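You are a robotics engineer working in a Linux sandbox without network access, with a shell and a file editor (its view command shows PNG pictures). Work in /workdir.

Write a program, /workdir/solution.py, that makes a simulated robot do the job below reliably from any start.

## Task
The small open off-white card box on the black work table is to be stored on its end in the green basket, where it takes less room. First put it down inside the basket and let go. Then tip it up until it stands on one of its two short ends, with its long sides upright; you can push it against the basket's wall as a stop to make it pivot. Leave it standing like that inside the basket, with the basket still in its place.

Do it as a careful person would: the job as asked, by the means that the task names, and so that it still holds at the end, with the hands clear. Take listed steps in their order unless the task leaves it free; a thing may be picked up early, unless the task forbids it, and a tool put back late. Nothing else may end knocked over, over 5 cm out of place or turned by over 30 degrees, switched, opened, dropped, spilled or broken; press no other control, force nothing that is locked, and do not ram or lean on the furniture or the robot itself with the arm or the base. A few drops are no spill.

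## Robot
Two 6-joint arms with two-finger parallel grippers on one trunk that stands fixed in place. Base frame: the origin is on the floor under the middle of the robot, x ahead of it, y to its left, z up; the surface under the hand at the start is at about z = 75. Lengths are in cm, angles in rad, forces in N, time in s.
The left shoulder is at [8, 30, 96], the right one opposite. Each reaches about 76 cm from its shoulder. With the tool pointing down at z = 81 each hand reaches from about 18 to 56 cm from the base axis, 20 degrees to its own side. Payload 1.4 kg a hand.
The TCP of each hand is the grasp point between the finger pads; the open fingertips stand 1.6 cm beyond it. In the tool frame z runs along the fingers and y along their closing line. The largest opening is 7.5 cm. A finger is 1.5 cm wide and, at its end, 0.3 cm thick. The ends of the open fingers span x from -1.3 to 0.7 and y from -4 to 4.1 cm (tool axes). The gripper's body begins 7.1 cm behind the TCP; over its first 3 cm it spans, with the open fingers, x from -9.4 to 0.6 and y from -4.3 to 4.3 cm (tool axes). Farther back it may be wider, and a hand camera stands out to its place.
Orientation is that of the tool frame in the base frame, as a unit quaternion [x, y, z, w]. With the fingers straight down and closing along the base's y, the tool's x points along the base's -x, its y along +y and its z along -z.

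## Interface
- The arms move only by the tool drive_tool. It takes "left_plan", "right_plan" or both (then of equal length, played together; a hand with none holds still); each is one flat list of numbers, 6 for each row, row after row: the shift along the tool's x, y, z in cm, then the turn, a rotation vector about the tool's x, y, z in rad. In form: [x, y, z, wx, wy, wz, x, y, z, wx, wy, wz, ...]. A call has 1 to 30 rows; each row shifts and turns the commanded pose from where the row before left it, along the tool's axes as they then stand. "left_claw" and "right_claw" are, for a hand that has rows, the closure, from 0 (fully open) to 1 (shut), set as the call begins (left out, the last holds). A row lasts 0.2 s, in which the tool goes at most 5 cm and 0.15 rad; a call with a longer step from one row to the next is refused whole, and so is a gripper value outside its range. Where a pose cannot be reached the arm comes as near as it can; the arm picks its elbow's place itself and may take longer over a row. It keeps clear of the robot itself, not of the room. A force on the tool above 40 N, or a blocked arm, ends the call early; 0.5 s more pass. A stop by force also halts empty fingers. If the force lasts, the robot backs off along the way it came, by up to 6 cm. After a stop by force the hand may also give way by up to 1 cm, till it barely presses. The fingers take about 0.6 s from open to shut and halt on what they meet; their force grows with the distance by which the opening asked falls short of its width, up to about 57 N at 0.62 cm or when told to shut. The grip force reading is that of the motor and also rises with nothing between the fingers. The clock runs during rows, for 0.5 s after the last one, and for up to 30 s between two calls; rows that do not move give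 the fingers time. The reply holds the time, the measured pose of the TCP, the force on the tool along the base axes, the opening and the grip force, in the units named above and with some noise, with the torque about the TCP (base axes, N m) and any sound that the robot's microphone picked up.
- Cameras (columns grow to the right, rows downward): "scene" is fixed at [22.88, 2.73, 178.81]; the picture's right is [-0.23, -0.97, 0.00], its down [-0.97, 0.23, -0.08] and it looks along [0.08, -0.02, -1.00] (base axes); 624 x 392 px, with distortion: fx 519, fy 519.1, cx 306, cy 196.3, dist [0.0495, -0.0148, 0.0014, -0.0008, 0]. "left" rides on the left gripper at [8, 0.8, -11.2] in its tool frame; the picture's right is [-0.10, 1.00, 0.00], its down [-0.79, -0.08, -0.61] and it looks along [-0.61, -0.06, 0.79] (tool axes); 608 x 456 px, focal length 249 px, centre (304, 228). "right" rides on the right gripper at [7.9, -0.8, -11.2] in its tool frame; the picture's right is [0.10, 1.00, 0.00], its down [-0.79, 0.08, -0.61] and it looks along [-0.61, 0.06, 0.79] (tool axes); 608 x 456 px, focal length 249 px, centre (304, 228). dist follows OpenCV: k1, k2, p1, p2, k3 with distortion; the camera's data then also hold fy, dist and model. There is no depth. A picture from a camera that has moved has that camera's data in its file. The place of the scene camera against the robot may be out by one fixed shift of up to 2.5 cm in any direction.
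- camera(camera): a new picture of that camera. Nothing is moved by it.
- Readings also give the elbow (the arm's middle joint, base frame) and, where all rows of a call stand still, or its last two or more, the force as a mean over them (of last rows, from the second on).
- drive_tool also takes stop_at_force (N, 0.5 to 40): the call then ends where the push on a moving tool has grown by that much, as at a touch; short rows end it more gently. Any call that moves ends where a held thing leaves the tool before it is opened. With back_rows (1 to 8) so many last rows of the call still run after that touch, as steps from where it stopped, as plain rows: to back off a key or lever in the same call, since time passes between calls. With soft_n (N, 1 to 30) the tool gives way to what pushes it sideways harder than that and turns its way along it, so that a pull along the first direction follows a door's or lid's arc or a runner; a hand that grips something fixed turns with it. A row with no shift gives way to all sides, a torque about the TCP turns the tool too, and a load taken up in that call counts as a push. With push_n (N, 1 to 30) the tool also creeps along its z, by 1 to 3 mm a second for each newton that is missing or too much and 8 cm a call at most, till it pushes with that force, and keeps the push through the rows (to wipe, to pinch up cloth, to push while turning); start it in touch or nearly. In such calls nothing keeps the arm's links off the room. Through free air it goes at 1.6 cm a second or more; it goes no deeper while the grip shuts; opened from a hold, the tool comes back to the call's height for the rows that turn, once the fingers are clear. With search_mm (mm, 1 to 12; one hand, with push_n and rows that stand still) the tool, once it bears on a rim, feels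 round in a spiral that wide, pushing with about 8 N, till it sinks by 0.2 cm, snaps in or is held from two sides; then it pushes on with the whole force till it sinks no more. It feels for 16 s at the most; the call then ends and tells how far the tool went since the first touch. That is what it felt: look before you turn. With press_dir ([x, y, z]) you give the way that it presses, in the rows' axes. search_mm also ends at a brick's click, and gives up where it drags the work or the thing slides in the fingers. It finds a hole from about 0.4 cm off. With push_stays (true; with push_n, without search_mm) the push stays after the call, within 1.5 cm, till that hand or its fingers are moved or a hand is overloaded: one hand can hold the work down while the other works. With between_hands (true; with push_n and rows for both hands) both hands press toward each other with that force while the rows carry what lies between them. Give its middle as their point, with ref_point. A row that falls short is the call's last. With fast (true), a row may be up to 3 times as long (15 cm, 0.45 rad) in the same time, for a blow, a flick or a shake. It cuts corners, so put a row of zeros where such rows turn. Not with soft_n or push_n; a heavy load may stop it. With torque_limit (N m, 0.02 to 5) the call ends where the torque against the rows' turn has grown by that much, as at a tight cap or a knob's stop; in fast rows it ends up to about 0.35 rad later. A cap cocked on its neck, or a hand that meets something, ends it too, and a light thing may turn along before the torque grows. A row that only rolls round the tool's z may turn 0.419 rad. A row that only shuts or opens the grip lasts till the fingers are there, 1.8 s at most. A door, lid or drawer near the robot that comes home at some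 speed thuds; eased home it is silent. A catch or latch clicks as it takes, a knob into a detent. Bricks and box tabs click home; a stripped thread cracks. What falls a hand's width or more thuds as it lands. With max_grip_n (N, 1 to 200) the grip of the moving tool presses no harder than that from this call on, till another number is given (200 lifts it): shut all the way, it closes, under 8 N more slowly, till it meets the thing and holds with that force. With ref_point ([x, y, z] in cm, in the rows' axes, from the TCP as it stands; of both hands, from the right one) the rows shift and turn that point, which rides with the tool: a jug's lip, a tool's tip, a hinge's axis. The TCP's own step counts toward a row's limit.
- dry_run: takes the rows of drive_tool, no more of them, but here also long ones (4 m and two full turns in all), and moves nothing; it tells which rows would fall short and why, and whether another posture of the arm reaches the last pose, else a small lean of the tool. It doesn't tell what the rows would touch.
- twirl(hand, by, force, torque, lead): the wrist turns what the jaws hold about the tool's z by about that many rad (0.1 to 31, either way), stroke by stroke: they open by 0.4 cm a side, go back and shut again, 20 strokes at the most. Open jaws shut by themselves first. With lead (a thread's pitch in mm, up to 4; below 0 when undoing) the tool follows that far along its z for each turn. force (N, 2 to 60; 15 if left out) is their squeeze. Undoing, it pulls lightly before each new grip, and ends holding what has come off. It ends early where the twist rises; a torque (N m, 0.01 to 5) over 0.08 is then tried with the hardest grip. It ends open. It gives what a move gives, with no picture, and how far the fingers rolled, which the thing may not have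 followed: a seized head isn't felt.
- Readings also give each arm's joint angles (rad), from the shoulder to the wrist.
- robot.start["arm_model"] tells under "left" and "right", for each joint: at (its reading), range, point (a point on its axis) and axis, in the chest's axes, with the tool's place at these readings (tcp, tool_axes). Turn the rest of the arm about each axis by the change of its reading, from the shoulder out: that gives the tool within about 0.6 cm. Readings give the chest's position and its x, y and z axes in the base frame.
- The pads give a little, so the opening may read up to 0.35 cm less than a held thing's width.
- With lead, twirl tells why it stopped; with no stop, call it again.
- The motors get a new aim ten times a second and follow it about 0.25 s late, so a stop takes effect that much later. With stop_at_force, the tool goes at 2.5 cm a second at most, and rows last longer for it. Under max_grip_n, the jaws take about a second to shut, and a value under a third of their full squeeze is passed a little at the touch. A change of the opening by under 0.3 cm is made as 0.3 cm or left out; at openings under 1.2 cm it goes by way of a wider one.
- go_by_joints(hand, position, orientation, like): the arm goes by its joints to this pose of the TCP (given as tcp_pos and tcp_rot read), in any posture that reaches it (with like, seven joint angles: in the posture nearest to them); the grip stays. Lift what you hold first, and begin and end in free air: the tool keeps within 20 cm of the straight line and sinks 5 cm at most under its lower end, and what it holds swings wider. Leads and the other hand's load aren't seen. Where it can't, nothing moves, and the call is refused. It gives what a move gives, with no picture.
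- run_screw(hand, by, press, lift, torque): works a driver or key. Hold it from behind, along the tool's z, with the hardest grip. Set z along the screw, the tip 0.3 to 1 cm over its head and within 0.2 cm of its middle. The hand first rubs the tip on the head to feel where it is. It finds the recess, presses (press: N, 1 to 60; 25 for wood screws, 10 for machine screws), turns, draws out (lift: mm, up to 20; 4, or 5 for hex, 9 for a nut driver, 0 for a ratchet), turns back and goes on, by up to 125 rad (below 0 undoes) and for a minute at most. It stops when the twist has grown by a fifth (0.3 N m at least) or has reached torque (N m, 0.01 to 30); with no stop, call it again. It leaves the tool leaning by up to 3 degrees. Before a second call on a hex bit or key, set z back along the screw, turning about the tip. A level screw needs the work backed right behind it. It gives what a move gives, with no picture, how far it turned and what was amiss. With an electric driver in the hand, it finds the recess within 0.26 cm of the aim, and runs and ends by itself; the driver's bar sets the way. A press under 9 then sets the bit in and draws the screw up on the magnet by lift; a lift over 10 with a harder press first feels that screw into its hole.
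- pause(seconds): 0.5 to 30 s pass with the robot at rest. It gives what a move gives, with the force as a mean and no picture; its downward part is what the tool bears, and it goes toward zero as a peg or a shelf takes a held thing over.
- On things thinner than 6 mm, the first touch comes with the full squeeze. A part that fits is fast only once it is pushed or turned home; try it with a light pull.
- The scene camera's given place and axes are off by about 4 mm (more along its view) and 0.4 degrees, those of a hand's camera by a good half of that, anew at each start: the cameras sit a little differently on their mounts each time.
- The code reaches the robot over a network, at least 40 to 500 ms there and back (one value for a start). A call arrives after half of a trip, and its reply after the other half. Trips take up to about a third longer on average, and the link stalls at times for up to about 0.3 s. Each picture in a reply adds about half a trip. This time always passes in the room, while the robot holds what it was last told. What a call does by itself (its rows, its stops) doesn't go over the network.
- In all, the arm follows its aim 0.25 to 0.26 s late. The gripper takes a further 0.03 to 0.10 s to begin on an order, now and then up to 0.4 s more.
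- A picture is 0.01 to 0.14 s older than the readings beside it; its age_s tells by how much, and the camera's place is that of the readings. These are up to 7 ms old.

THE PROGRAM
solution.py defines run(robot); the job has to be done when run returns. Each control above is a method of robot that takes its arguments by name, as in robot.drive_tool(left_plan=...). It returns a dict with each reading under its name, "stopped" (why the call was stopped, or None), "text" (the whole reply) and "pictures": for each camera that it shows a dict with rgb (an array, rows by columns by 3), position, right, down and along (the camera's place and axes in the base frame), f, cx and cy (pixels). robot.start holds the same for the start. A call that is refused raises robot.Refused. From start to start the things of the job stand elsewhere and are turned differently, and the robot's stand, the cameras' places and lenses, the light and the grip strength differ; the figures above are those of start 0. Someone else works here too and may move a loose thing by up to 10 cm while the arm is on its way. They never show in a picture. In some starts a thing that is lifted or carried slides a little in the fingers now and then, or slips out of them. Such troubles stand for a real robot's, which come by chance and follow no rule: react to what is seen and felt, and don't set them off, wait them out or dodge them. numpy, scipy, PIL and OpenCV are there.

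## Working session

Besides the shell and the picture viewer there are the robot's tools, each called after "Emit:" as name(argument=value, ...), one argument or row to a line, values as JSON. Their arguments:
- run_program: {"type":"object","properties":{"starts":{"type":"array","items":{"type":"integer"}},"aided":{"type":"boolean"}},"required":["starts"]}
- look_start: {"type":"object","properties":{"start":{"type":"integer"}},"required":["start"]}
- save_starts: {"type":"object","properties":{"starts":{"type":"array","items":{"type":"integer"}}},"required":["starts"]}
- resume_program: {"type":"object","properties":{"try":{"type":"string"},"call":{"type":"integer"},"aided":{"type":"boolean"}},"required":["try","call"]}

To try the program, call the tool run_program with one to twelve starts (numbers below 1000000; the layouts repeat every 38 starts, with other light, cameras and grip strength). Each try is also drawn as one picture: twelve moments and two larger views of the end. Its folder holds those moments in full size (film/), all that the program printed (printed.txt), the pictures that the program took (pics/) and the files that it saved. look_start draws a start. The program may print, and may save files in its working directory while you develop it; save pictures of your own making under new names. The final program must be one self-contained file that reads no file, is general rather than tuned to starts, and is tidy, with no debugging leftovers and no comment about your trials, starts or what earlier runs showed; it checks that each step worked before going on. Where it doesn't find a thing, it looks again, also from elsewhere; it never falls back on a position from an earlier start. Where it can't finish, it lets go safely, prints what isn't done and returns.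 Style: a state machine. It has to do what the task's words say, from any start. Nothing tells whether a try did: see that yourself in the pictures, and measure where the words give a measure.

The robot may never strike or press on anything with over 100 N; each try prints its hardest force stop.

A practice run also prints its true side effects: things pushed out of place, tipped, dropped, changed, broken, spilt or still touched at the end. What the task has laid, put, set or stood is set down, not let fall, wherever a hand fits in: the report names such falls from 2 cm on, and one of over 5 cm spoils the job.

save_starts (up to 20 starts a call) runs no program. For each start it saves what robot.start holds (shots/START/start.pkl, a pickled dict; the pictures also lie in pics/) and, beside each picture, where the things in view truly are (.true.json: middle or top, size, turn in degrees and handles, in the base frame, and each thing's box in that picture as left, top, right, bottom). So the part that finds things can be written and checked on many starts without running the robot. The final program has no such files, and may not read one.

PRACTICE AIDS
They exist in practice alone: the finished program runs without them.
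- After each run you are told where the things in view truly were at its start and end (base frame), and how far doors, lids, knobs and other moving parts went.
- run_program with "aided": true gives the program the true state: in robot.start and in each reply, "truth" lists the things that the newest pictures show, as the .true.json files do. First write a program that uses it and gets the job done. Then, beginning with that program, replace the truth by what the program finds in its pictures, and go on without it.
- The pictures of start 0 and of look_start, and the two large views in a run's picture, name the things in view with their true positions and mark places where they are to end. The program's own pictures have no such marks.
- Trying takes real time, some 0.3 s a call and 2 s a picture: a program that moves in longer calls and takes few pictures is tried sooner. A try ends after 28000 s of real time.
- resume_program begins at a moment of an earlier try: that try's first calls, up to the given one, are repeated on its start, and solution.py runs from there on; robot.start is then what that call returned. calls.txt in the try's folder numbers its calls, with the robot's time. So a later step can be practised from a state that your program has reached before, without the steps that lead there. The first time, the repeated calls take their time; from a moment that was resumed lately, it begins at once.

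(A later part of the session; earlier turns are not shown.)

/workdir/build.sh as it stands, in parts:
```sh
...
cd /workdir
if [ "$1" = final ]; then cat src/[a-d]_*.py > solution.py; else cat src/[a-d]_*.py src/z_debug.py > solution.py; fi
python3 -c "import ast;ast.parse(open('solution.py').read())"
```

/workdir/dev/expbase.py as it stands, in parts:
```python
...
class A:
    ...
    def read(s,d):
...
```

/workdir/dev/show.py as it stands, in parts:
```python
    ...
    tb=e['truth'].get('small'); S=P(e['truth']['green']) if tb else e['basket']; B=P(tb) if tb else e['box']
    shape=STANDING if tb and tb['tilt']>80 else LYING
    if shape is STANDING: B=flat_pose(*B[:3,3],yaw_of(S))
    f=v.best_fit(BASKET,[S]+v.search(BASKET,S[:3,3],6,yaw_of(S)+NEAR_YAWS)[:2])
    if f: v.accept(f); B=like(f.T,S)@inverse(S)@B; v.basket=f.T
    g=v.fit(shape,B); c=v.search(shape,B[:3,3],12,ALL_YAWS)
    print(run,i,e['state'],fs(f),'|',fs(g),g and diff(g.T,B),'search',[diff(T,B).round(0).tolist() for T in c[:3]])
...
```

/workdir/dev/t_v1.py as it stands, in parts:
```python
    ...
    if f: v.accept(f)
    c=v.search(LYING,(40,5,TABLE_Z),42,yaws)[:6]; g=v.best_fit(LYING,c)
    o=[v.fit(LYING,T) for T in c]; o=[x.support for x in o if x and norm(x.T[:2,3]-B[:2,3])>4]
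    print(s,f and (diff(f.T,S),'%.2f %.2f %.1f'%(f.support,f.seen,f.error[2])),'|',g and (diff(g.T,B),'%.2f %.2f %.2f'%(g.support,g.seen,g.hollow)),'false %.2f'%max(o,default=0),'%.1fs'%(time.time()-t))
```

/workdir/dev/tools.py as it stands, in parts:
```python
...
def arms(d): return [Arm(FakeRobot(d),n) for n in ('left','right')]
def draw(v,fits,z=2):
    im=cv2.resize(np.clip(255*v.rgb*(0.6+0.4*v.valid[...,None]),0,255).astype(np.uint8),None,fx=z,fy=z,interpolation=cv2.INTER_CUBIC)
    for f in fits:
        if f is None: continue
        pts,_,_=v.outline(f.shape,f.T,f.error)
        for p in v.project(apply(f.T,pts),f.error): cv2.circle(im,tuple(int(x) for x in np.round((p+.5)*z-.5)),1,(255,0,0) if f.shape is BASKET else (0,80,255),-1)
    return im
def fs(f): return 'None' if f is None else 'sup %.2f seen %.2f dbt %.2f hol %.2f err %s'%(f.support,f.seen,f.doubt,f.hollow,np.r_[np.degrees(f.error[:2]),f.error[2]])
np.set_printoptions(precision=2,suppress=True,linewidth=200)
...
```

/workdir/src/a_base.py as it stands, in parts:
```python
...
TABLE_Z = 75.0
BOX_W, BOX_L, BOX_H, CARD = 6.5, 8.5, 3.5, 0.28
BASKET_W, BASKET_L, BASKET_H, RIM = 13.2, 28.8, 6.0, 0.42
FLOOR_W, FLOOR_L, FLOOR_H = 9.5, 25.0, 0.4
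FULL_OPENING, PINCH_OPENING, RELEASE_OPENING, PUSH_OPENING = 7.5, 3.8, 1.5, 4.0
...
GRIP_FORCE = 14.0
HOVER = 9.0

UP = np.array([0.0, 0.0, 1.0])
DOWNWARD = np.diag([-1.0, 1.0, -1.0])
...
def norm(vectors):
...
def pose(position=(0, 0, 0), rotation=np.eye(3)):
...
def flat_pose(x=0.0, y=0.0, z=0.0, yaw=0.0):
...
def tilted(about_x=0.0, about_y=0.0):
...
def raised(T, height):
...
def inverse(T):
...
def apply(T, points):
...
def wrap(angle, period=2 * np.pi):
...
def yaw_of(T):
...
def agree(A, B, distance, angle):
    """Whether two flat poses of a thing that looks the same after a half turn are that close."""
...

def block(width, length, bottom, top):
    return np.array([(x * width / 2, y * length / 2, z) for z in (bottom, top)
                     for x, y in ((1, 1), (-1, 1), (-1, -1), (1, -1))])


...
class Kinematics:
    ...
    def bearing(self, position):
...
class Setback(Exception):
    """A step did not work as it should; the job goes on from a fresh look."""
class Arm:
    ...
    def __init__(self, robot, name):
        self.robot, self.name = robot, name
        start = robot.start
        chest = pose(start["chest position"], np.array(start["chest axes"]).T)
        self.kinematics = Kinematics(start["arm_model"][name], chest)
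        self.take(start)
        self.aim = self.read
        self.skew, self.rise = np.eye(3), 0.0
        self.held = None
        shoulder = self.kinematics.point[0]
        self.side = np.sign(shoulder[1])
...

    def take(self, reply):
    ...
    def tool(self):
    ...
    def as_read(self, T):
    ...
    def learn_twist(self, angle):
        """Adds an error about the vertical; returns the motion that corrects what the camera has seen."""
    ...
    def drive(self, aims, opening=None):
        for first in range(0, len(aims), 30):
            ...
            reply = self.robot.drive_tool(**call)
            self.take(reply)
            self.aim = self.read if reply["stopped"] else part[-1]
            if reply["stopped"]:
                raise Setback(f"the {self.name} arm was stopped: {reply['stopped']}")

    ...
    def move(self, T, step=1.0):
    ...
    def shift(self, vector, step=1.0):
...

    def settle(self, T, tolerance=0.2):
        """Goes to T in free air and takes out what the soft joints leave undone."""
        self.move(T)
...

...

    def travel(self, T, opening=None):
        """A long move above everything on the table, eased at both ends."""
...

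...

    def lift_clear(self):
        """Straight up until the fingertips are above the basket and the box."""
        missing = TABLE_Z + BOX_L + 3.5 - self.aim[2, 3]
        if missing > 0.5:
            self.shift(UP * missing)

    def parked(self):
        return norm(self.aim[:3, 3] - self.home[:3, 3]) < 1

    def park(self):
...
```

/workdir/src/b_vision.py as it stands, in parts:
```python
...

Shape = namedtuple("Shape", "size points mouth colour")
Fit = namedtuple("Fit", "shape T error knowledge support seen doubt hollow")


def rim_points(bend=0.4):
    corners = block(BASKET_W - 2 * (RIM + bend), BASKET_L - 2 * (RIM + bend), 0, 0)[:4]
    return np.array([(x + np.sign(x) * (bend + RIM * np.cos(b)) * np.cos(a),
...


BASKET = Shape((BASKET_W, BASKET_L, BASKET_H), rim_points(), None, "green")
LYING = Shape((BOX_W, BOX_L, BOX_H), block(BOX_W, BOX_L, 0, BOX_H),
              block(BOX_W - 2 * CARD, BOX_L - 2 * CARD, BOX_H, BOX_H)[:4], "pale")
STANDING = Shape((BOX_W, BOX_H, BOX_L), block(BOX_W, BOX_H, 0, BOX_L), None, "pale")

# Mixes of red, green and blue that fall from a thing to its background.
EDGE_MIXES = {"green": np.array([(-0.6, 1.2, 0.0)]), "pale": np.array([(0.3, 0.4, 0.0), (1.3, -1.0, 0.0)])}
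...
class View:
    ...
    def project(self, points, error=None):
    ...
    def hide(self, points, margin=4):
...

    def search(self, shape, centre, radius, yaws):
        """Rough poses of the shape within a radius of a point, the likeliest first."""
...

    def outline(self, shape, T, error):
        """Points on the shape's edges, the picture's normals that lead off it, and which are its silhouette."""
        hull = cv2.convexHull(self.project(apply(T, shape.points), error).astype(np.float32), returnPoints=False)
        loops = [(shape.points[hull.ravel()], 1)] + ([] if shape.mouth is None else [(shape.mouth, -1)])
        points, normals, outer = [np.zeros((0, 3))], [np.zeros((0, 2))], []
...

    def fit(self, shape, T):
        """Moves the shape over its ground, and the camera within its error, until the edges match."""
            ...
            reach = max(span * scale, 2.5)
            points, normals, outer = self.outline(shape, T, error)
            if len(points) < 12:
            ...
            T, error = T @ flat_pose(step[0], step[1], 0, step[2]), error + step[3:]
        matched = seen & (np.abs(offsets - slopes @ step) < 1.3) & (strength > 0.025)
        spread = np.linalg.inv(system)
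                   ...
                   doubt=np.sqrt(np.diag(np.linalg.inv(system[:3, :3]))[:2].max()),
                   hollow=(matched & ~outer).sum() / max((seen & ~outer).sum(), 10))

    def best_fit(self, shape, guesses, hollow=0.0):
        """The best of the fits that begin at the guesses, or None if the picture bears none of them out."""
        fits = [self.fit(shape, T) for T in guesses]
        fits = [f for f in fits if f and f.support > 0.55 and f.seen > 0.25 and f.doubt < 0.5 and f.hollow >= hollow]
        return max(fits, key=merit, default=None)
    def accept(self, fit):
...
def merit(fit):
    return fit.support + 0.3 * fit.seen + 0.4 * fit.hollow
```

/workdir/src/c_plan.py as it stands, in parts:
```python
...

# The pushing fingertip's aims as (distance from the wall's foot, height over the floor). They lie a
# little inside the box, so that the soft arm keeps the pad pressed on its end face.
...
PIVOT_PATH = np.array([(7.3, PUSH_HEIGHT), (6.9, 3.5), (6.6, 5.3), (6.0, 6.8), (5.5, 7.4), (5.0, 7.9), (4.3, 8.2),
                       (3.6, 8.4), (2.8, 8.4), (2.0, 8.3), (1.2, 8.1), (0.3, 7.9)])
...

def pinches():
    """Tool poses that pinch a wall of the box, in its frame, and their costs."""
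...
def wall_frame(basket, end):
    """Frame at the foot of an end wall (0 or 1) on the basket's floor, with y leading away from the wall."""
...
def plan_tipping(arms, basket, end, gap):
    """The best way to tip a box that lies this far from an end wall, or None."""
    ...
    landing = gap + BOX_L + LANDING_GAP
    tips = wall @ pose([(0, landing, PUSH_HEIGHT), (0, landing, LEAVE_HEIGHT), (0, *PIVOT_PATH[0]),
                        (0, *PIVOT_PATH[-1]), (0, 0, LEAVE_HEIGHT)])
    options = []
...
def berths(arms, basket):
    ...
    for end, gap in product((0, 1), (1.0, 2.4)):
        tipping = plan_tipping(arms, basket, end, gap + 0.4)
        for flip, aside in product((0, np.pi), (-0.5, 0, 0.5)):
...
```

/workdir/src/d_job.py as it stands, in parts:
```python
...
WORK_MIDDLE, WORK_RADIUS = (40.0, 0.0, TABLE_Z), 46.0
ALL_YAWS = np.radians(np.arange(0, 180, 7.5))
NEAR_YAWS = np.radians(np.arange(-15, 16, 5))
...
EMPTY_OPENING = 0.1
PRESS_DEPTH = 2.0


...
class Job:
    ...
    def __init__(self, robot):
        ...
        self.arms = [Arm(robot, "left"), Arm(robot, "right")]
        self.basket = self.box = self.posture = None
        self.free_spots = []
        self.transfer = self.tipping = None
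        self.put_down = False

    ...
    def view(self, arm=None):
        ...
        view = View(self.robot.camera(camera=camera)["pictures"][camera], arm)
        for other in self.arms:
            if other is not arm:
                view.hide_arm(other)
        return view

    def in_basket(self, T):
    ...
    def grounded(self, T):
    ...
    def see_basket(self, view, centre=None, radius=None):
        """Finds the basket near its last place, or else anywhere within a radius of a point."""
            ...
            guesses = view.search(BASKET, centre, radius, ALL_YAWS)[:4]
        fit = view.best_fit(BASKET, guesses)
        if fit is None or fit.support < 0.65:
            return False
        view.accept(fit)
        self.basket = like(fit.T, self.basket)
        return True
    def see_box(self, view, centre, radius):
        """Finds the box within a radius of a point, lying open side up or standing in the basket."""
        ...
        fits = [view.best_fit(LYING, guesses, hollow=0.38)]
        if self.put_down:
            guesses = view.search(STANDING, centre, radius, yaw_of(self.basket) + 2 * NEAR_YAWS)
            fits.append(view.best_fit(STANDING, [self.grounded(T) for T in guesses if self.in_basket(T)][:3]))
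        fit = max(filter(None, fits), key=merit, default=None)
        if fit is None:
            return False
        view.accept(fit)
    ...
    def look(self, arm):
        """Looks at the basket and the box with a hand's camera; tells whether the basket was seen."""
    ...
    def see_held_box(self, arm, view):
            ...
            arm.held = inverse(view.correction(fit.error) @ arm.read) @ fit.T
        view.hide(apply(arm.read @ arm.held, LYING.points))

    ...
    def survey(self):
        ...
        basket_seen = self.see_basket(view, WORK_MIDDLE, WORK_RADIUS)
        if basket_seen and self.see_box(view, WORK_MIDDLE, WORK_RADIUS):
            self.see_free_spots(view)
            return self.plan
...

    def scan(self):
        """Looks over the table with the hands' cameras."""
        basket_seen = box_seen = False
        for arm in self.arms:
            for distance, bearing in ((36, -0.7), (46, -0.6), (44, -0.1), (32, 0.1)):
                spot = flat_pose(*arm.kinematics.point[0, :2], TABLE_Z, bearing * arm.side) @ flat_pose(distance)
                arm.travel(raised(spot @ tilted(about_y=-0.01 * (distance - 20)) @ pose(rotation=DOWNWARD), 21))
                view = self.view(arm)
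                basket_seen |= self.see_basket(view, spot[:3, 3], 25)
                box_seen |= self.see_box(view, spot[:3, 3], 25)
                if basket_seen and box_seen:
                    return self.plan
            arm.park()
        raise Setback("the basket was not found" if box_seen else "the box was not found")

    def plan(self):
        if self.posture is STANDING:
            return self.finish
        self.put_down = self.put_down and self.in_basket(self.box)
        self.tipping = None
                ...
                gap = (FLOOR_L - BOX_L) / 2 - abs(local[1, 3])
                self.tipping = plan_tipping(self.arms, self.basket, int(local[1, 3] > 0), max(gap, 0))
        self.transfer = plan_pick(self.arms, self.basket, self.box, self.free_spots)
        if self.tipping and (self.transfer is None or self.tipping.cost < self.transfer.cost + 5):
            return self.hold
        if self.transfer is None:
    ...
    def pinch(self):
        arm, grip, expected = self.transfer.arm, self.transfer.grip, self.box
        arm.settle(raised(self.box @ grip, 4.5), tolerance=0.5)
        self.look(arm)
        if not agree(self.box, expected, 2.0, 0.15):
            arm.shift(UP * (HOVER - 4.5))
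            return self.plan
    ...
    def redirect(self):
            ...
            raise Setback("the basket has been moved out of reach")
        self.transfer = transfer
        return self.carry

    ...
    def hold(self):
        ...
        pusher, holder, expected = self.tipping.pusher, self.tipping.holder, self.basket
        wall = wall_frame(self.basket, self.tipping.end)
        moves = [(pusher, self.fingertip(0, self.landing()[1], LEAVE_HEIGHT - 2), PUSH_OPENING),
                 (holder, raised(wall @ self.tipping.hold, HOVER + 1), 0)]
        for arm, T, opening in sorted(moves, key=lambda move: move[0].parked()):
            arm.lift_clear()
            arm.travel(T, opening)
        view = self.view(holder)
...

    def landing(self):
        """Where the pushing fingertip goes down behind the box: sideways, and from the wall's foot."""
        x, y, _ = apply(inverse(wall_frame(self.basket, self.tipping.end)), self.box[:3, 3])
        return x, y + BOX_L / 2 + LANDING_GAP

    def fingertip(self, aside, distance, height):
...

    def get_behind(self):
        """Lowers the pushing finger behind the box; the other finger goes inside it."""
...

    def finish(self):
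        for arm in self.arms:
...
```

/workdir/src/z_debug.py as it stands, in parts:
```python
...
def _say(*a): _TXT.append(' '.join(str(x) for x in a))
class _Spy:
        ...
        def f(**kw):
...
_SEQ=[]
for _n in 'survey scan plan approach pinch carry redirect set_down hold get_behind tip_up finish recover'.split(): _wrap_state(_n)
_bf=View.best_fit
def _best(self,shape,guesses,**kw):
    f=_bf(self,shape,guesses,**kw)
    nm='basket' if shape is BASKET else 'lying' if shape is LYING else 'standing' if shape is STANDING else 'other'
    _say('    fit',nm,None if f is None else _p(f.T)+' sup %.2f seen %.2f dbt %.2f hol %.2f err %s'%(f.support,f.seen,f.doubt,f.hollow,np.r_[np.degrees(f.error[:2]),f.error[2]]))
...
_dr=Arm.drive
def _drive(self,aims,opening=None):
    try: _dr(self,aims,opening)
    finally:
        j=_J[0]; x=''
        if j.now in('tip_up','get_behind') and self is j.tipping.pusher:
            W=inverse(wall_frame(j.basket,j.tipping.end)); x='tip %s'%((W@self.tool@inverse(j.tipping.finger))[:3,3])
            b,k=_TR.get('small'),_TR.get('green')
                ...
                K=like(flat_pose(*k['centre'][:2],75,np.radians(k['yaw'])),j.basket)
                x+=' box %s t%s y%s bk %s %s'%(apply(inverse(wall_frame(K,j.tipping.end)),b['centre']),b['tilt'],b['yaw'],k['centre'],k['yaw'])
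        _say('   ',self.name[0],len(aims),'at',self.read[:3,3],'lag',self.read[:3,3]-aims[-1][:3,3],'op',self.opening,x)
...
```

View /workdir/pics/a.png

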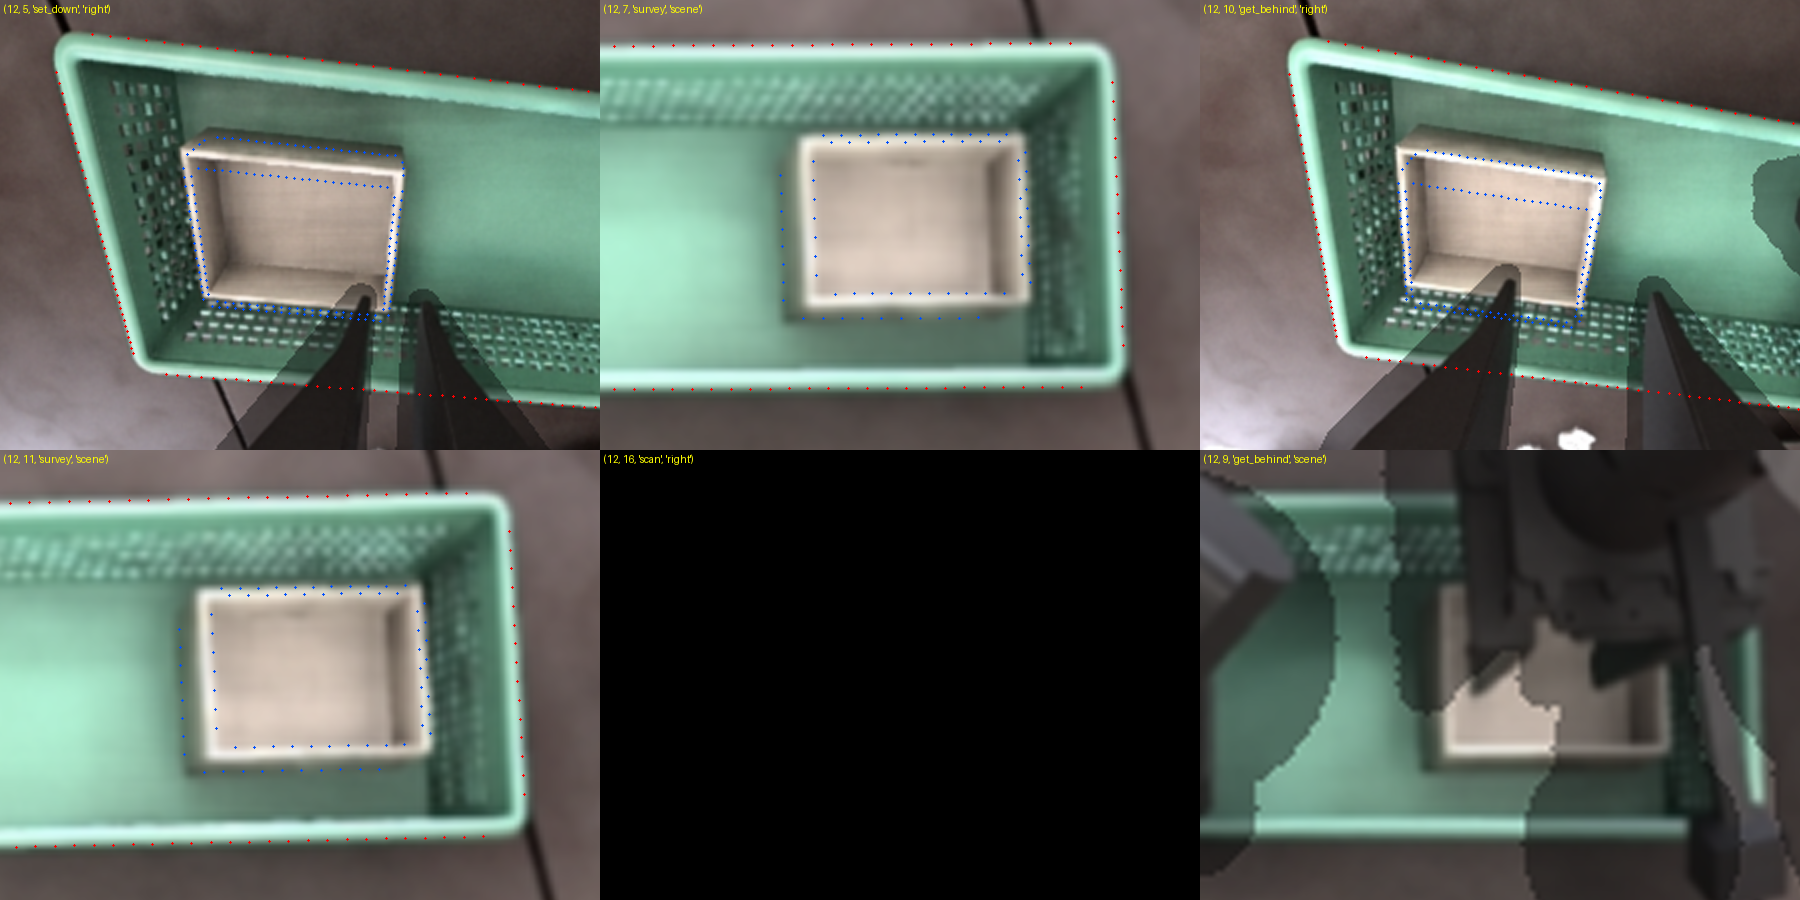

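```bash
cd /workdir; python3 - <<'EOF'
s=open('src/b_vision.py').read()
s=s.replace('''LYING = Shape((BOX_W, BOX_L, BOX_H), block(BOX_W, BOX_L, 0, BOX_H),
              block(BOX_W - 2 * CARD, BOX_L - 2 * CARD, BOX_H, BOX_H)[:4], "pale")
STANDING = Shape((BOX_W, BOX_H, BOX_L), block(BOX_W, BOX_H, 0, BOX_L), None, "pale")''',
'''LYING = Shape((BOX_W, BOX_L, BOX_H), rectangle(BOX_W, BOX_L, BOX_H),
              rectangle(BOX_W - 2 * CARD, BOX_L - 2 * CARD, BOX_H), "pale")
STANDING = Shape((BOX_W, BOX_H, BOX_L), rectangle(BOX_W, BOX_H, BOX_L), None, "pale")''')
s=s.replace("corners = block(BASKET_W - 2 * (RIM + bend), BASKET_L - 2 * (RIM + bend), 0, 0)[:4]","corners = rectangle(BASKET_W - 2 * (RIM + bend), BASKET_L - 2 * (RIM + bend), 0)")
s=s.replace('''    def search(self''','''    def hide_near_walls(self, basket):
        foot = apply(basket, rectangle(FLOOR_W, FLOOR_L, 0))
        rim = apply(basket, rectangle(BASKET_W - 4 * RIM, BASKET_L - 4 * RIM, BASKET_H - RIM / 2))
        for i in range(4):
            if np.cross(foot[i] - foot[i - 1], rim[i] - foot[i]) @ (self.camera[:3, 3] - foot[i]) > 0:
                self.hide([foot[i - 1], foot[i], rim[i], rim[i - 1]], margin=1)

    def search(self''')
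s=s.replace("f.doubt < 0.5 and","f.doubt < 0.3 and")
open('src/b_vision.py','w').write(s)

s=open('src/a_base.py').read()
s=s.replace('''def block(width, length, bottom, top):
    return np.array([(x * width / 2, y * length / 2, z) for z in (bottom, top)
                     for x, y in ((1, 1), (-1, 1), (-1, -1), (1, -1))])
''','''def rectangle(width, length, z):
    return np.array([(x * width / 2, y * length / 2, z) for x, y in ((1, 1), (-1, 1), (-1, -1), (1, -1))])
''')
i=s.index('    def settle(self'); j=s.index('    def travel(self')
s=s[:i]+'''    def centre_over(self, T):
        """Goes to T in free air and takes out what the soft joints leave undone sideways."""
        self.move(T)
        for _ in range(2):
            miss = T[:3, 3] - self.tool[:3, 3]
            if norm(miss) > 3.0:
                raise Setback(f"the {self.name} hand did not get to its place")
            if norm(miss[:2]) > 0.25:
                self.shift(miss * (1, 1, 0))

    def lower(self, T):
        """Goes down to T, which should be free to reach."""
        drop = self.as_read(T)[2, 3] - LEAST_LAG - self.aim[2, 3]
        self.shift((*(T[:2, 3] - self.tool[:2, 3]), drop), step=0.7)
        miss = T[:3, 3] - self.tool[:3, 3]
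        if miss[2] < -1.2:
            raise Setback(f"the {self.name} hand met something on its way down")
        if norm(miss) > 0.2:
            self.shift(miss)

'''+s[j:]
s=s.replace("HOVER = 9.0\n","HOVER = 9.0\nLEAST_LAG = 0.35\n")
s=s.replace('''            self.take(reply)
''','''            self.take(reply)
            self.partner.take(reply)
''').replace("        self.held = None\n","        self.held = self.partner = None\n")
open('src/a_base.py','w').write(s)

s=open('src/c_plan.py').read()
i=s.index("# The pushing fingertip's aims"); j=s.index('def pinches')
s=s[:i]+'''# Places of the pushing fingertip are (distance from the wall's foot, height over the floor). The aims
# of the first part of the arc lie inside the box, so that the soft arm presses the pad on its end.
LANDING_GAP, PUSH_HEIGHT, LEAVE_HEIGHT = 1.6, 0.9, 13.0
LIFT_ARC = ((7.2, PUSH_HEIGHT), (7.0, 3.4), (6.7, 5.3), (6.1, 6.8), (5.6, 7.4))
ARC_END = (1.2, BOX_L)


'''+s[j:]
s=s.replace('''(0, *PIVOT_PATH[0]),
                        (0, *PIVOT_PATH[-1]), (0, 0, LEAVE_HEIGHT)])''','''(0, *LIFT_ARC[0]),
                        (0, *ARC_END), (0, 0, LEAVE_HEIGHT)])''')
open('src/c_plan.py','w').write(s)

s=open('src/d_job.py').read()
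s=s.replace('''        self.basket = self.box = self.posture = None
''','''        self.arms[0].partner, self.arms[1].partner = self.arms[::-1]
        self.basket = self.box = self.posture = self.basket_yaw = None
''')
s=s.replace("arm.settle(raised(self.box @ grip, 4.5), tolerance=0.5)","arm.move(raised(self.box @ grip, 5.0))").replace("(HOVER - 4.5)","(HOVER - 4.0)").replace(".settle(",".centre_over(")
s=s.replace('''        for other in self.arms:
            if other is not arm:
                other.park()
''','''        arm.partner.park()
''')
s=s.replace('''        if fit is None or fit.support < 0.65:
            return False
        view.accept(fit)
''','''        if fit is None or fit.support < 0.7:
            return False
        view.accept(fit)
        view.hide_near_walls(fit.T)
''')
s=s.replace("view.hide(apply(arm.read @ arm.held, LYING.points))","view.hide(apply(arm.read @ arm.held, np.vstack([LYING.points, LYING.points * (1, 1, 0)])))")
s=s.replace('''        if basket_seen and self.see_box(view, WORK_MIDDLE, WORK_RADIUS):
''','''        self.basket_yaw = yaw_of(self.basket) if basket_seen else None
        if basket_seen and self.see_box(view, WORK_MIDDLE, WORK_RADIUS):
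''')
s=s.replace('''        self.transfer = transfer
        return self.carry''','''        self.transfer, self.basket_yaw = transfer, None
        return self.carry''')
i=s.index('    def scan(self'); j=s.index('    def plan(self')
s=s[:i]+'''    def scan(self):
        """Looks with the hands' cameras where the things were last, and then all over the table."""
        places = [T[:2, 3] for T in (self.box, self.basket) if T is not None]
        places += [(35, 5), (50, 10), (50, 30), (35, 30), (35, -5), (50, -10), (50, -30), (35, -30)]
        basket_seen = box_seen = False
        for x, y in places:
            arm = min(self.arms, key=lambda a: norm(a.kinematics.point[0, :2] - (x, y)))
            arm.partner.park()
            arm.travel(arm.overlook(x, y))
            view = self.view(arm)
            basket_seen |= self.see_basket(view, (x, y, TABLE_Z), 20)
            box_seen |= self.see_box(view, (x, y, TABLE_Z), 20)
            if basket_seen and box_seen:
                return self.plan
        raise Setback("the basket was not found" if box_seen else "the box was not found")

'''+s[j:]
s=s.replace('''        if self.posture is STANDING:
            return self.finish
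''','''        if self.posture is STANDING:
            return self.return_to_box
''')
s=s.replace('''        self.tipping = None
        if self.put_down:''','''        tipping = None
        if self.put_down:''').replace("                self.tipping = plan_tipping(","                tipping = plan_tipping(")
s=s.replace('''        if self.tipping and (self.transfer is None or self.tipping.cost < self.transfer.cost + 5):
''','''        if tipping and (self.transfer is None or tipping.cost < self.transfer.cost + 5):
            self.tipping = tipping
''')
s=s.replace("        if self.put_down:\n            guesses = view.search(STANDING","        if self.put_down and self.tipping:\n            guesses = view.search(STANDING")
i=s.index('    def get_behind(self'); j=s.index('    def finish(self')
s=s[:i]+'''    def look_at_wall(self):
        """Looks at the basket and the box with the pushing hand, whose twist the scene camera reveals."""
        pusher = self.tipping.pusher
        if not self.look(pusher):
            raise Setback("the basket's wall cannot be seen")
        if self.basket_yaw is not None:
            twist = pusher.learn_twist(np.clip(wrap(self.basket_yaw - yaw_of(self.basket), np.pi), -0.12, 0.12))
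            self.basket, self.box = twist @ self.basket, twist @ self.box

    def get_behind(self):
        """Lowers the pushing finger behind the box; the other finger goes inside it."""
        pusher, expected = self.tipping.pusher, self.box
        self.look_at_wall()
        if self.posture is not LYING or not agree(self.box, expected, 4.5, 0.3):
            raise Setback("the box has been moved")
        pusher.centre_over(self.fingertip(*self.landing(), BASKET_H + 0.5))
        pusher.lower(self.fingertip(*self.landing(), PUSH_HEIGHT))
        return self.tip_up

    def tip_up(self):
        """Slides the box to the wall, lifts its end by the pad's friction and rolls it over its edge."""
        pusher, holder, aside = self.tipping.pusher, self.tipping.holder, self.box_at_wall()[0]
        to_wall = inverse(wall_frame(self.basket, self.tipping.end))
        holder_start = apply(to_wall, holder.read[:3, 3])[1]

        def progress():
            """The fingertip's distance from the wall and its height, and how far the basket has given way."""
            given = apply(to_wall, holder.read[:3, 3])[1] - holder_start
            _, distance, height = (to_wall @ pusher.tool @ inverse(self.tipping.finger))[:3, 3]
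            return distance - given, height, given

        distance, height = LIFT_ARC[0]
        pusher.move(self.fingertip(aside, distance, height - LEAST_LAG / 2), step=0.4)
        for distance, height in LIFT_ARC[1:]:
            pusher.move(self.fingertip(aside, distance + progress()[2], height), step=0.4)
        aim, relief, before = distance, 0.0, np.inf
        for _ in range(24):
            distance, height, given = progress()
            if distance < ARC_END[0] or relief > 0.6:
                break
            stuck = distance - aim > MOST_LEAD - 0.3 and before - distance < 0.15
            relief, before = relief + 0.15 * stuck, distance
            aim = max(aim - 0.5, distance - MOST_LEAD)
            height = np.clip(height + relief + np.interp(distance, (2.2, 3.4), (-0.9, 0.1)), 7.3, 9.4)
            pusher.move(self.fingertip(aside, aim + given, height), step=0.3)
        distance, height, given = progress()
        pusher.move(self.fingertip(aside, distance + given - 0.5, 10.5), step=0.4)
        pusher.move(self.fingertip(aside, 6.0, LEAVE_HEIGHT + 1))
        self.box = wall_frame(self.basket, self.tipping.end) @ flat_pose(aside, BOX_H)
        return self.check

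    def return_to_box(self):
        self.tipping.holder.park()
        self.tipping.pusher.travel(self.fingertip(0, 6.0, LEAVE_HEIGHT + 1), PUSH_OPENING)
        return self.check

    def check(self):
        self.look_at_wall()
        if self.posture is not STANDING:
            raise Setback("the box did not stay up")
        return self.straighten

    def straighten(self):
        """Nudges the top of the box a little past upright, in case it still leans on its edge."""
        pusher = self.tipping.pusher
        aside, top = self.box_at_wall()
        behind = BOX_H / 2 + 0.8 + PUSH_OPENING
        pusher.centre_over(self.fingertip(aside, top + behind + 1.3, BOX_L + 2))
        pusher.lower(self.fingertip(aside, top + behind + 1.3, BOX_L - 1.4))
        pusher.move(self.fingertip(aside, max(0.6, top - 2.8) + behind, BOX_L - 1.5), step=0.3)
        pusher.move(self.fingertip(aside, top + behind + 1.0, BOX_L - 1.0), step=0.25)
        pusher.move(self.fingertip(aside, top + behind + 1.0, BOX_L + 3))
        self.tipping.holder.lift_clear()
        pusher.move(self.fingertip(aside, 6.0, LEAVE_HEIGHT + 1))
        self.look_at_wall()
        if self.posture is not STANDING:
            raise Setback("the box did not stay up")
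        return self.finish

'''+s[j:]
s=s.replace('''    def landing(self):
        """Where the pushing fingertip goes down behind the box: sideways, and from the wall's foot."""
        x, y, _ = apply(inverse(wall_frame(self.basket, self.tipping.end)), self.box[:3, 3])
        return x, y + BOX_L / 2 + LANDING_GAP
''','''    def box_at_wall(self):
        """The middle of the box's top: sideways, and from the wall's foot."""
        return apply(inverse(wall_frame(self.basket, self.tipping.end)), self.box[:3, 3])[:2]

    def landing(self):
        return self.box_at_wall() + (0, BOX_L / 2 + LANDING_GAP)
''')
s=s.replace("PRESS_DEPTH = 2.0\n","PRESS_DEPTH, MOST_LEAD = 2.0, 2.6\n")
open('src/d_job.py','w').write(s)

s=open('src/a_base.py').read()
s=s.replace('''    def parked(self):''','''    def overlook(self, x, y):
        """A pose high over the table from which the hand's camera sees this place."""
        shoulder = self.kinematics.point[0, :2]
        distance = norm(shoulder - (x, y))
        return (flat_pose(*shoulder, TABLE_Z + 19, self.kinematics.bearing((x, y)))
                @ pose((np.clip(distance + 2, 24, 44), 0, 0)) @ tilted(about_y=-np.clip(0.02 * (distance - 34), 0, 0.55))
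                @ pose(rotation=DOWNWARD))

    def parked(self):''')
open('src/a_base.py','w').write(s)
s=open('src/z_debug.py').read()
s=s.replace("tip_up finish recover","tip_up return_to_box check straighten finish recover").replace("j.now in('tip_up','get_behind')","j.now in('tip_up','get_behind','straighten')")
s=s.replace("""                x+=' box %s t%s y%s bk %s %s'%(apply(inverse(wall_frame(K,j.tipping.end)),b['centre']),b['tilt'],b['yaw'],k['centre'],k['yaw'])""",
"""                E=wall_frame(K,j.tipping.end); c=apply(inverse(E),b['centre']); th=np.radians(b['tilt'])
                if j.now=='get_behind': j._E=E
                sh=(inverse(getattr(j,'_E',E))@E)[1,3]; t=(W@self.tool@inverse(j.tipping.finger))[:3,3]; du,dz=t[1]-sh-c[1],t[2]-c[2]
                x='tip %s lag %s box %s t%s y%.0f sh %.1f h %.1f l %.1f'%(t,W[:3,:3]@(self.read[:3,3]-aims[-1][:3,3]),c,b['tilt'],np.degrees(wrap(np.radians(b['yaw']-k['yaw']),np.pi)),sh,1.75-du*np.sin(th)+dz*np.cos(th),du*np.cos(th)+dz*np.sin(th))
            _say('   ',self.name[0],len(aims),x); return""")
s=s.replace("""    try: _dr(self,aims,opening)
    finally:
""","""    try: _dr(self,aims,opening)
    finally: _note(self,aims)
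def _note(self,aims):
    if True:
""")
open('src/z_debug.py','w').write(s)
EOF
sed -i 's/if f: v.accept(f); B=like(f.T,S)@inverse(S)@B; v.basket=f.T/if f: v.accept(f); B=like(f.T,S)@inverse(S)@B; v.hide_near_walls(f.T)/' dev/show.py
python3 dev/show.py "[(12,i) for i in (5,7,10,11,53,54)]"; python3 dev/t_v1.py | sed 's/array//g' | cut -d'|' -f2 | paste - - ; ./build.sh
```

```text
12 5 set_down sup 1.00 seen 0.89 dbt 0.02 hol 0.00 err [-0.45 -0.46 -0.07] | sup 1.00 seen 0.93 dbt 0.03 hol 1.00 err [-0.64 -0.43 -0.04] [-0.03 -0.07  0.28] search [[-0.0, -0.0, 1.0], [0.0, -1.0, -22.0], [1.0, -0.0, 23.0]]
12 7 survey sup 1.00 seen 1.00 dbt 0.09 hol 0.00 err [ 0.07 -0.01 -1.43] | sup 1.00 seen 1.00 dbt 0.14 hol 1.00 err [ 0.07 -0.01 -1.5 ] [-0.02  0.07 -0.07] search [[-0.0, 0.0, -2.0], [0.0, 0.0, 20.0], [0.0, -0.0, -25.0]]
12 10 get_behind sup 0.99 seen 0.55 dbt 0.03 hol 0.00 err [-0.3  -0.17  0.05] | sup 1.00 seen 0.90 dbt 0.03 hol 0.93 err [-0.39 -0.2   0.06] [-0.17  0.09  0.24] search [[-0.0, 0.0, 1.0], [0.0, 0.0, 24.0], [0.0, -0.0, -21.0]]
12 11 survey sup 1.00 seen 1.00 dbt 0.09 hol 0.00 err [ 0.07 -0.01 -1.47] | sup 1.00 seen 1.00 dbt 0.14 hol 0.94 err [ 0.07 -0.01 -1.53] [-0.12  0.13 -0.43] search [[-0.0, 0.0, -3.0], [0.0, 0.0, 19.0], [-0.0, -0.0, -26.0]]
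12 53 tip_up sup 0.99 seen 0.79 dbt 0.03 hol 0.00 err [-0.09 -0.51 -0.03] | sup 0.56 seen 1.00 dbt 0.09 hol 0.04 err [-0.05 -1.26 -0.16] [ 0.36 -0.31  0.11] search [[2.0, 1.0, 89.0], [2.0, 1.0, -68.0], [1.0, -1.0, -1.0]]
12 54 survey sup 1.00 seen 1.00 dbt 0.09 hol 0.00 err [ 0.07 -0.01 -1.46] | sup 0.38 seen 1.00 dbt 0.27 hol 0.00 err [ 0.07 -0.01 -1.46] [1.08 0.93 0.56] search [[0.0, -2.0, -86.0], [2.0, -2.0, -86.0], [-0.0, -2.0, 72.0]]
 (([-0.43, -0.47, -0.34]), '1.00 1.00 1.00') false 0.50 2.0s	 (([-0.51, -0.59, -0.36]), '0.78 1.00 0.79') false 0.70 2.0s
 (([ 0.51,  0.31, -0.23]), '1.00 1.00 1.00') false 0.50 2.0s	 (([-0.04,  0.68, -0.4 ]), '0.71 1.00 0.71') false 0.54 1.8s
 (([ 0.91, -0.49, -0.4 ]), '0.55 0.91 0.38') false 0.00 1.6s	 (([ 0.04,  0.19, -0.78]), '0.92 1.00 0.97') false 0.62 1.6s
 (([ 0.06, -0.14,  0.53]), '0.97 0.69 1.00') false 0.39 1.6s	 None false 0.50 1.5s
 (([-0.31,  0.46,  0.07]), '0.97 1.00 1.00') false 0.47 1.5s	 (([ 1.13,  0.5 , -0.6 ]), '0.86 1.00 0.88') false 0.54 1.6s
 (([ 0.84, -0.05,  0.23]), '0.88 1.00 0.88') false 0.53 1.9s	 (([-0.89,  0.59, -0.63]), '0.73 0.65 0.81') false 0.49 2.0s
 (([ 0.65, -0.38, -0.39]), '0.79 1.00 0.80') false 0.75 2.0s	 None false 0.47 2.1s
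 (([-0.41, -0.26,  0.5 ]), '0.96 0.55 0.48') false 0.95 1.6s	 None false 0.00 1.6s
 (([-0.32, -0.25, -0.2 ]), '1.00 1.00 1.00') false 0.54 1.6s	 None false 0.44 1.8s
 (([-0.28,  0.1 ,  0.43]), '1.00 1.00 1.00') false 0.60 2.1s	 None false 0.43 2.1s
 (([-0.32,  1.35, -0.99]), '0.77 1.00 0.79') false 0.86 2.2s	 (([ 0.75, -1.06, -0.52]), '0.93 0.69 0.36') false 0.31 1.9s
 (([-0.38, -0.13, -2.2 ]), '0.84 0.76 0.83') false 0.33 1.7s	 (([ 0.12,  1.22, -0.41]), '0.79 1.00 0.73') false 0.96 1.7s
 (([-0.31,  0.01,  0.68]), '0.89 0.75 0.80') false 0.53 1.7s	 (([0.21, 0.72, 5.21]), '0.75 1.00 0.85') false 0.65 1.9s
 None false 0.43 1.7s	 (([ 0.84, -0.36, -0.41]), '0.97 1.00 1.00') false 0.30 1.6s
 (([ 0.3 , -0.62, -0.82]), '1.00 1.00 1.00') false 0.68 1.6s	 (([ 0.07, -0.5 , -0.27]), '1.00 1.00 1.00') false 0.47 1.6s
 (([ 0.38, -1.85, -0.59]), '0.94 0.57 0.07') false 0.00 1.8s	 None false 0.50 1.6s
 (([0.38, 0.37, 0.25]), '0.71 1.00 0.79') false 0.57 1.6s	 (([ 0.76, -0.88, -0.12]), '0.92 0.89 1.00') false 0.56 1.8s
 (([0.41, 0.82, 0.06]), '1.00 1.00 1.00') false 0.61 2.8s	 (([ 0.31, -0.42,  3.93]), '0.71 1.00 0.67') false 0.00 3.0s
 (([-0.39, -0.59, -3.87]), '0.59 0.94 0.56') false 0.46 3.0s	 (([-0.57,  0.62,  0.28]), '0.75 1.00 0.72') false 0.45 2.0s
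```

```bash
cd /workdir; python3 - <<'EOF'
s=open('src/b_vision.py').read()
s=s.replace('''Shape = namedtuple("Shape", "size points mouth colour")
Fit = namedtuple("Fit", "shape T error knowledge support seen doubt hollow")
''','''# The outline of a shape is the convex hull of one of its bodies; the mouth is an inner edge.
Shape = namedtuple("Shape", "size bodies mouth colour lean")
Fit = namedtuple("Fit", "shape T error knowledge support seen doubt hollow miss")
''')
i=s.index('BASKET = Shape'); j=s.index('# Mixes of red')
s=s[:i]+'''def box_shape(length, height, mouth=None, lean=0.0):
    """Shaded walls merge with the ground and lit ones with the top, so both outlines are tried."""
    corners = apply(tilted(-lean), np.vstack([rectangle(BOX_W, length, height), rectangle(BOX_W, length, 0)]))
    corners -= (0, corners[:4, 1].mean(), corners[:, 2].min())
    return Shape((BOX_W, length, height), (corners, corners[:4]), mouth, "pale", lean)


BASKET = Shape((BASKET_W, BASKET_L, BASKET_H), (rim_points(),), None, "green", 0.0)
LYING = box_shape(BOX_L, BOX_H, mouth=rectangle(BOX_W - 2 * CARD, BOX_L - 2 * CARD, BOX_H))
STANDING, *LEANING = (box_shape(BOX_H, BOX_L, lean=lean) for lean in np.radians((0, 5, 10, 15)))

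'''+s[j:]
s=s.replace("def outline(self, shape, T, error):","def outline(self, body, mouth, T, error):").replace("hull = cv2.convexHull(self.project(apply(T, shape.points), error)","hull = cv2.convexHull(self.project(apply(T, body), error)")
s=s.replace("loops = [(shape.points[hull.ravel()], 1)] + ([] if shape.mouth is None else [(shape.mouth, -1)])","loops = [(body[hull.ravel()], 1)] + ([] if mouth is None else [(mouth, -1)])")
s=s.replace("def fit(self, shape, T):","def fit(self, shape, body, T):").replace("self.outline(shape, T, error)","self.outline(body, shape.mouth, T, error)")
s=s.replace("matched = seen & (np.abs(offsets - slopes @ step) < 1.3) & (strength > 0.025)","misses = np.where(strength > 0.025, np.minimum(np.abs(offsets - slopes @ step), 1.3), 1.3)\n        matched = seen & (misses < 1.3)")
s=s.replace("max((seen & ~outer).sum(), 10))","max((seen & ~outer).sum(), 10),\n                   miss=misses[seen & outer].sum() / max((seen & outer).sum(), 1))")
s=s.replace("fits = [self.fit(shape, T) for T in guesses]","fits = [self.fit(shape, body, T) for body in shape.bodies for T in guesses]")
s=s.replace("return fit.support + 0.3 * fit.seen + 0.4 * fit.hollow","return fit.support + 0.3 * fit.seen + 0.4 * fit.hollow - 0.3 * fit.miss")
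open('src/b_vision.py','w').write(s)
s=open('src/d_job.py').read()
s=s.replace("np.vstack([LYING.points, LYING.points * (1, 1, 0)])","LYING.bodies[0]")
s=s.replace('''            guesses = view.search(STANDING, centre, radius, yaw_of(self.basket) + 2 * NEAR_YAWS)
            fits.append(view.best_fit(STANDING, [self.grounded(T) for T in guesses if self.in_basket(T)][:3]))
        fit = max(filter(None, fits), key=merit, default=None)
        if fit is None:
''','''            wall = wall_frame(self.basket, self.tipping.end)
            guesses = view.search(STANDING, apply(wall, (0, BOX_H, 0)), 4, yaw_of(wall) + 2 * NEAR_YAWS)[:2]
            fits += [view.best_fit(shape, guesses, support=0.75) for shape in (STANDING, *LEANING)]
        fit = max(filter(None, fits), key=merit, default=None)
        if fit is None:
''')
s=s.replace('''        fit = view.best_fit(BASKET, guesses)
        if fit is None or fit.support < 0.7:''','''        fit = view.best_fit(BASKET, guesses, support=0.7)
        if fit is None:''')
s=s.replace('''        if self.posture is STANDING:
            return self.return_to_box''','''        if self.posture is not LYING:
            return self.return_to_box''')
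s=s.replace('''        if self.posture is not STANDING:
            raise Setback("the box did not stay up")
        return self.straighten
''','''        if self.posture is LYING:
            raise Setback("the box did not stay up")
        if self.posture is not STANDING:
            return self.straighten
        return self.let_go if self.tipping.holder.is_low() else self.finish

    def let_go(self):
        self.tipping.holder.lift_clear()
        return self.check
''')
s=s.replace('''        self.tipping.holder.lift_clear()
        pusher.move(self.fingertip(aside, 6.0, LEAVE_HEIGHT + 1))
        self.look_at_wall()
        if self.posture is not STANDING:
            raise Setback("the box did not stay up")
        return self.finish
''','''        pusher.move(self.fingertip(aside, 6.0, LEAVE_HEIGHT + 1))
        return self.check
''')
open('src/d_job.py','w').write(s)
s=open('src/b_vision.py').read()
s=s.replace("def best_fit(self, shape, guesses, hollow=0.0):","def best_fit(self, shape, guesses, support=0.6, hollow=0.0):").replace("f.support > 0.55 and","f.support > support and")
open('src/b_vision.py','w').write(s)
s=open('src/a_base.py').read()
s=s.replace('''        missing = TABLE_Z + BOX_L + 3.5 - self.aim[2, 3]
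        if missing > 0.5:
            self.shift(UP * missing)
''','''        if self.is_low():
            self.shift(UP * (CLEAR_Z + 0.5 - self.aim[2, 3]))
''').replace('''    def lift_clear(self):''','''    def is_low(self):
        return self.aim[2, 3] < CLEAR_Z

    def lift_clear(self):''').replace("HOVER = 9.0\n","HOVER, CLEAR_Z = 9.0, TABLE_Z + 11.5\n")
open('src/a_base.py','w').write(s)
s=open('src/z_debug.py').read()
s=s.replace("else 'standing' if shape is STANDING else 'other'","else 'lean%.0f'%np.degrees(shape.lean)").replace("hol %.2f err %s'%(f.support,f.seen,f.doubt,f.hollow,","hol %.2f miss %.2f err %s'%(f.support,f.seen,f.doubt,f.hollow,f.miss,").replace("check straighten","check let_go straighten")
open('src/z_debug.py','w').write(s)
s=open('dev/tools.py').read()
s=s.replace("        pts,_,_=v.outline(f.shape,f.T,f.error)\n","        pts=np.vstack([v.outline(b,f.shape.mouth,f.T,f.error)[0] for b in f.shape.bodies])\n").replace("hol %.2f err %s'%(f.support,f.seen,f.doubt,f.hollow,","hol %.2f miss %.2f err %s'%(f.support,f.seen,f.doubt,f.hollow,f.miss,")
open('dev/tools.py','w').write(s)
s=open('dev/show.py').read()
s=s.replace("shape=STANDING if tb and tb['tilt']>80 else LYING\n    if shape is STANDING: B=flat_pose(*B[:3,3],yaw_of(S))","shapes=[STANDING,*LEANING] if tb and tb['tilt']>60 else [LYING]; shape=shapes[0]\n    if shape is STANDING: B=flat_pose(*B[:3,3],yaw_of(S)+np.pi*(apply(inverse(S),B[:3,3])[1]>0))")
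s=s.replace("g=v.fit(shape,B); c=v.search(shape,B[:3,3],12,ALL_YAWS)","c=v.search(shape,B[:3,3],12,ALL_YAWS) if shape is LYING else v.search(shape,B[:3,3],4,yaw_of(B)+2*NEAR_YAWS); G=[v.best_fit(x,c[:3],support=0) for x in shapes]; g=max(filter(None,G),key=merit,default=None)\n    if len(G)>1: print('   ',[x and (round(x.support,2),round(x.miss,2)) for x in G])")
open('dev/show.py','w').write(s)
s=open('dev/t_v1.py').read()
s=s.replace("g=v.best_fit(LYING,c)","g=v.best_fit(LYING,c,hollow=0.38)").replace("o=[v.fit(LYING,T) for T in c]; o=[x.support for","o=[v.best_fit(LYING,[T]) for T in c]; o=[x.hollow for")
open('dev/t_v1.py','w').write(s)
EOF
python3 dev/show.py "[(12,i) for i in (5,7,10,53,54)]" | sed 's/np.float64//g'; python3 dev/t_v1.py | sed 's/array//g' | cut -d'|' -f2 | paste - - ; ./build.sh
```

```text
12 5 set_down sup 1.00 seen 0.89 dbt 0.02 hol 0.00 miss 0.12 err [-0.44 -0.46 -0.07] | sup 1.00 seen 0.93 dbt 0.03 hol 1.00 miss 0.26 err [-0.64 -0.43 -0.04] [-0.03 -0.07  0.28] search [[-0.0, -0.0, 1.0], [0.0, -1.0, -22.0], [1.0, -0.0, 23.0]]
12 7 survey sup 1.00 seen 1.00 dbt 0.09 hol 0.00 miss 0.24 err [ 0.07 -0.01 -1.43] | sup 1.00 seen 1.00 dbt 0.14 hol 1.00 miss 0.51 err [ 0.07 -0.01 -1.5 ] [-0.02  0.07 -0.07] search [[-0.0, 0.0, -2.0], [0.0, 0.0, 20.0], [0.0, -0.0, -25.0]]
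12 10 get_behind sup 0.99 seen 0.55 dbt 0.03 hol 0.00 miss 0.12 err [-0.3  -0.17  0.05] | sup 1.00 seen 0.90 dbt 0.03 hol 0.93 miss 0.18 err [-0.39 -0.2   0.06] [-0.17  0.09  0.23] search [[-0.0, 0.0, 1.0], [0.0, 0.0, 24.0], [0.0, -0.0, -21.0]]
    [((0.73), (0.73)), ((0.93), (0.54)), ((0.98), (0.21)), ((0.73), (0.57))]
12 53 tip_up sup 0.99 seen 0.79 dbt 0.03 hol 0.00 miss 0.12 err [-0.09 -0.51 -0.03] | sup 0.98 seen 0.91 dbt 0.04 hol 0.00 miss 0.21 err [-0.07 -0.66 -0.05] [0.11 0.75 0.15] search [[1.0, 1.0, -10.0], [-0.0, 1.0, 10.0], [0.0, -0.0, 30.0]]
    [((0.79), (0.66)), ((1.0), (0.5)), ((1.0), (0.36)), ((1.0), (0.29))]
12 54 survey sup 1.00 seen 1.00 dbt 0.09 hol 0.00 miss 0.23 err [ 0.07 -0.01 -1.46] | sup 1.00 seen 1.00 dbt 0.15 hol 0.00 miss 0.29 err [ 0.07 -0.01 -1.49] [0.12 0.86 0.37] search [[1.0, 1.0, -10.0], [-0.0, 1.0, 10.0], [0.0, 1.0, -30.0]]
 (([-0.32, -0.48, -0.32]), '1.00 1.00 1.00') false 0.00 1.8s	 (([-1.05, -0.26, -0.39]), '1.00 1.00 0.79') false 0.11 1.8s
 (([0.61, 0.22, 0.08]), '1.00 1.00 1.00') false 0.00 1.8s	 (([0.42, 0.6 , 0.1 ]), '1.00 1.00 0.68') false 0.00 2.0s
 (([ 0.49,  0.3 , -0.29]), '1.00 0.87 0.71') false 0.00 1.8s	 (([ 0.16,  0.13, -0.06]), '1.00 1.00 0.85') false 0.31 1.9s
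 (([ 0.01, -0.24,  0.66]), '1.00 0.68 1.00') false 0.00 1.8s	 None false 0.00 1.8s
 (([-0.31,  0.46,  0.12]), '0.97 1.00 1.00') false 0.00 1.7s	 (([ 1.23,  0.45, -0.11]), '1.00 1.00 0.81') false 0.00 1.8s
 (([ 1.  , -0.04, -0.48]), '1.00 1.00 0.81') false 0.00 1.8s	 (([-0.84,  0.52, -0.07]), '0.85 0.69 0.85') false 0.00 1.7s
 (([ 0.69, -0.38, -0.31]), '1.00 1.00 0.80') false 0.00 1.8s	 None false 0.00 1.9s
 (([-0.15,  0.12,  0.59]), '1.00 0.55 1.00') false 0.11 1.7s	 (([-0.08,  0.07, -0.57]), '1.00 1.00 0.63') false 0.00 1.9s
 (([-0.2 , -0.3 , -0.39]), '1.00 1.00 1.00') false 0.00 1.9s	 None false 0.00 1.7s
 (([-0.28,  0.1 ,  0.45]), '1.00 1.00 1.00') false 0.00 1.8s	 None false 0.00 1.8s
 (([-0.24,  1.42, -0.62]), '1.00 1.00 0.83') false 0.23 2.5s	 (([ 0.44, -1.21, -0.32]), '1.00 0.71 0.74') false 0.00 2.0s
 (([-0.43, -0.03, -0.63]), '0.97 0.76 0.67') false 0.06 1.9s	 (([ 0.06,  1.13, -0.52]), '1.00 1.00 0.77') false 0.22 2.0s
 (([-0.32,  0.  ,  0.52]), '1.00 0.72 0.76') false 0.00 2.0s	 (([0.41, 0.69, 0.41]), '1.00 1.00 0.70') false 0.00 1.7s
 (([-0.25, -0.04,  0.61]), '1.00 1.00 0.71') false 0.00 1.8s	 (([ 1.06, -0.37,  0.85]), '1.00 1.00 0.87') false 0.00 1.8s
 (([ 0.29, -0.62, -0.8 ]), '1.00 1.00 1.00') false 0.29 1.8s	 (([ 0.07, -0.47, -0.27]), '1.00 1.00 1.00') false 0.00 1.9s
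 (([-0.17, -0.94, -0.49]), '0.93 0.50 1.00') false 0.00 1.8s	 None false 0.00 1.8s
 (([0.57, 0.45, 0.24]), '1.00 1.00 0.82') false 0.00 1.7s	 (([ 0.92, -1.05, -0.17]), '1.00 0.93 1.00') false 0.00 1.7s
 (([0.41, 0.82, 0.06]), '1.00 1.00 1.00') false 0.27 1.7s	 (([ 0.88, -0.23,  0.88]), '1.00 1.00 0.48') false 0.00 1.6s
 (([-0.3 ,  0.17, -1.02]), '1.00 0.86 0.68') false 0.00 1.7s	 (([-0.51,  0.59, -0.25]), '0.98 1.00 0.72') false 0.00 1.8s
```

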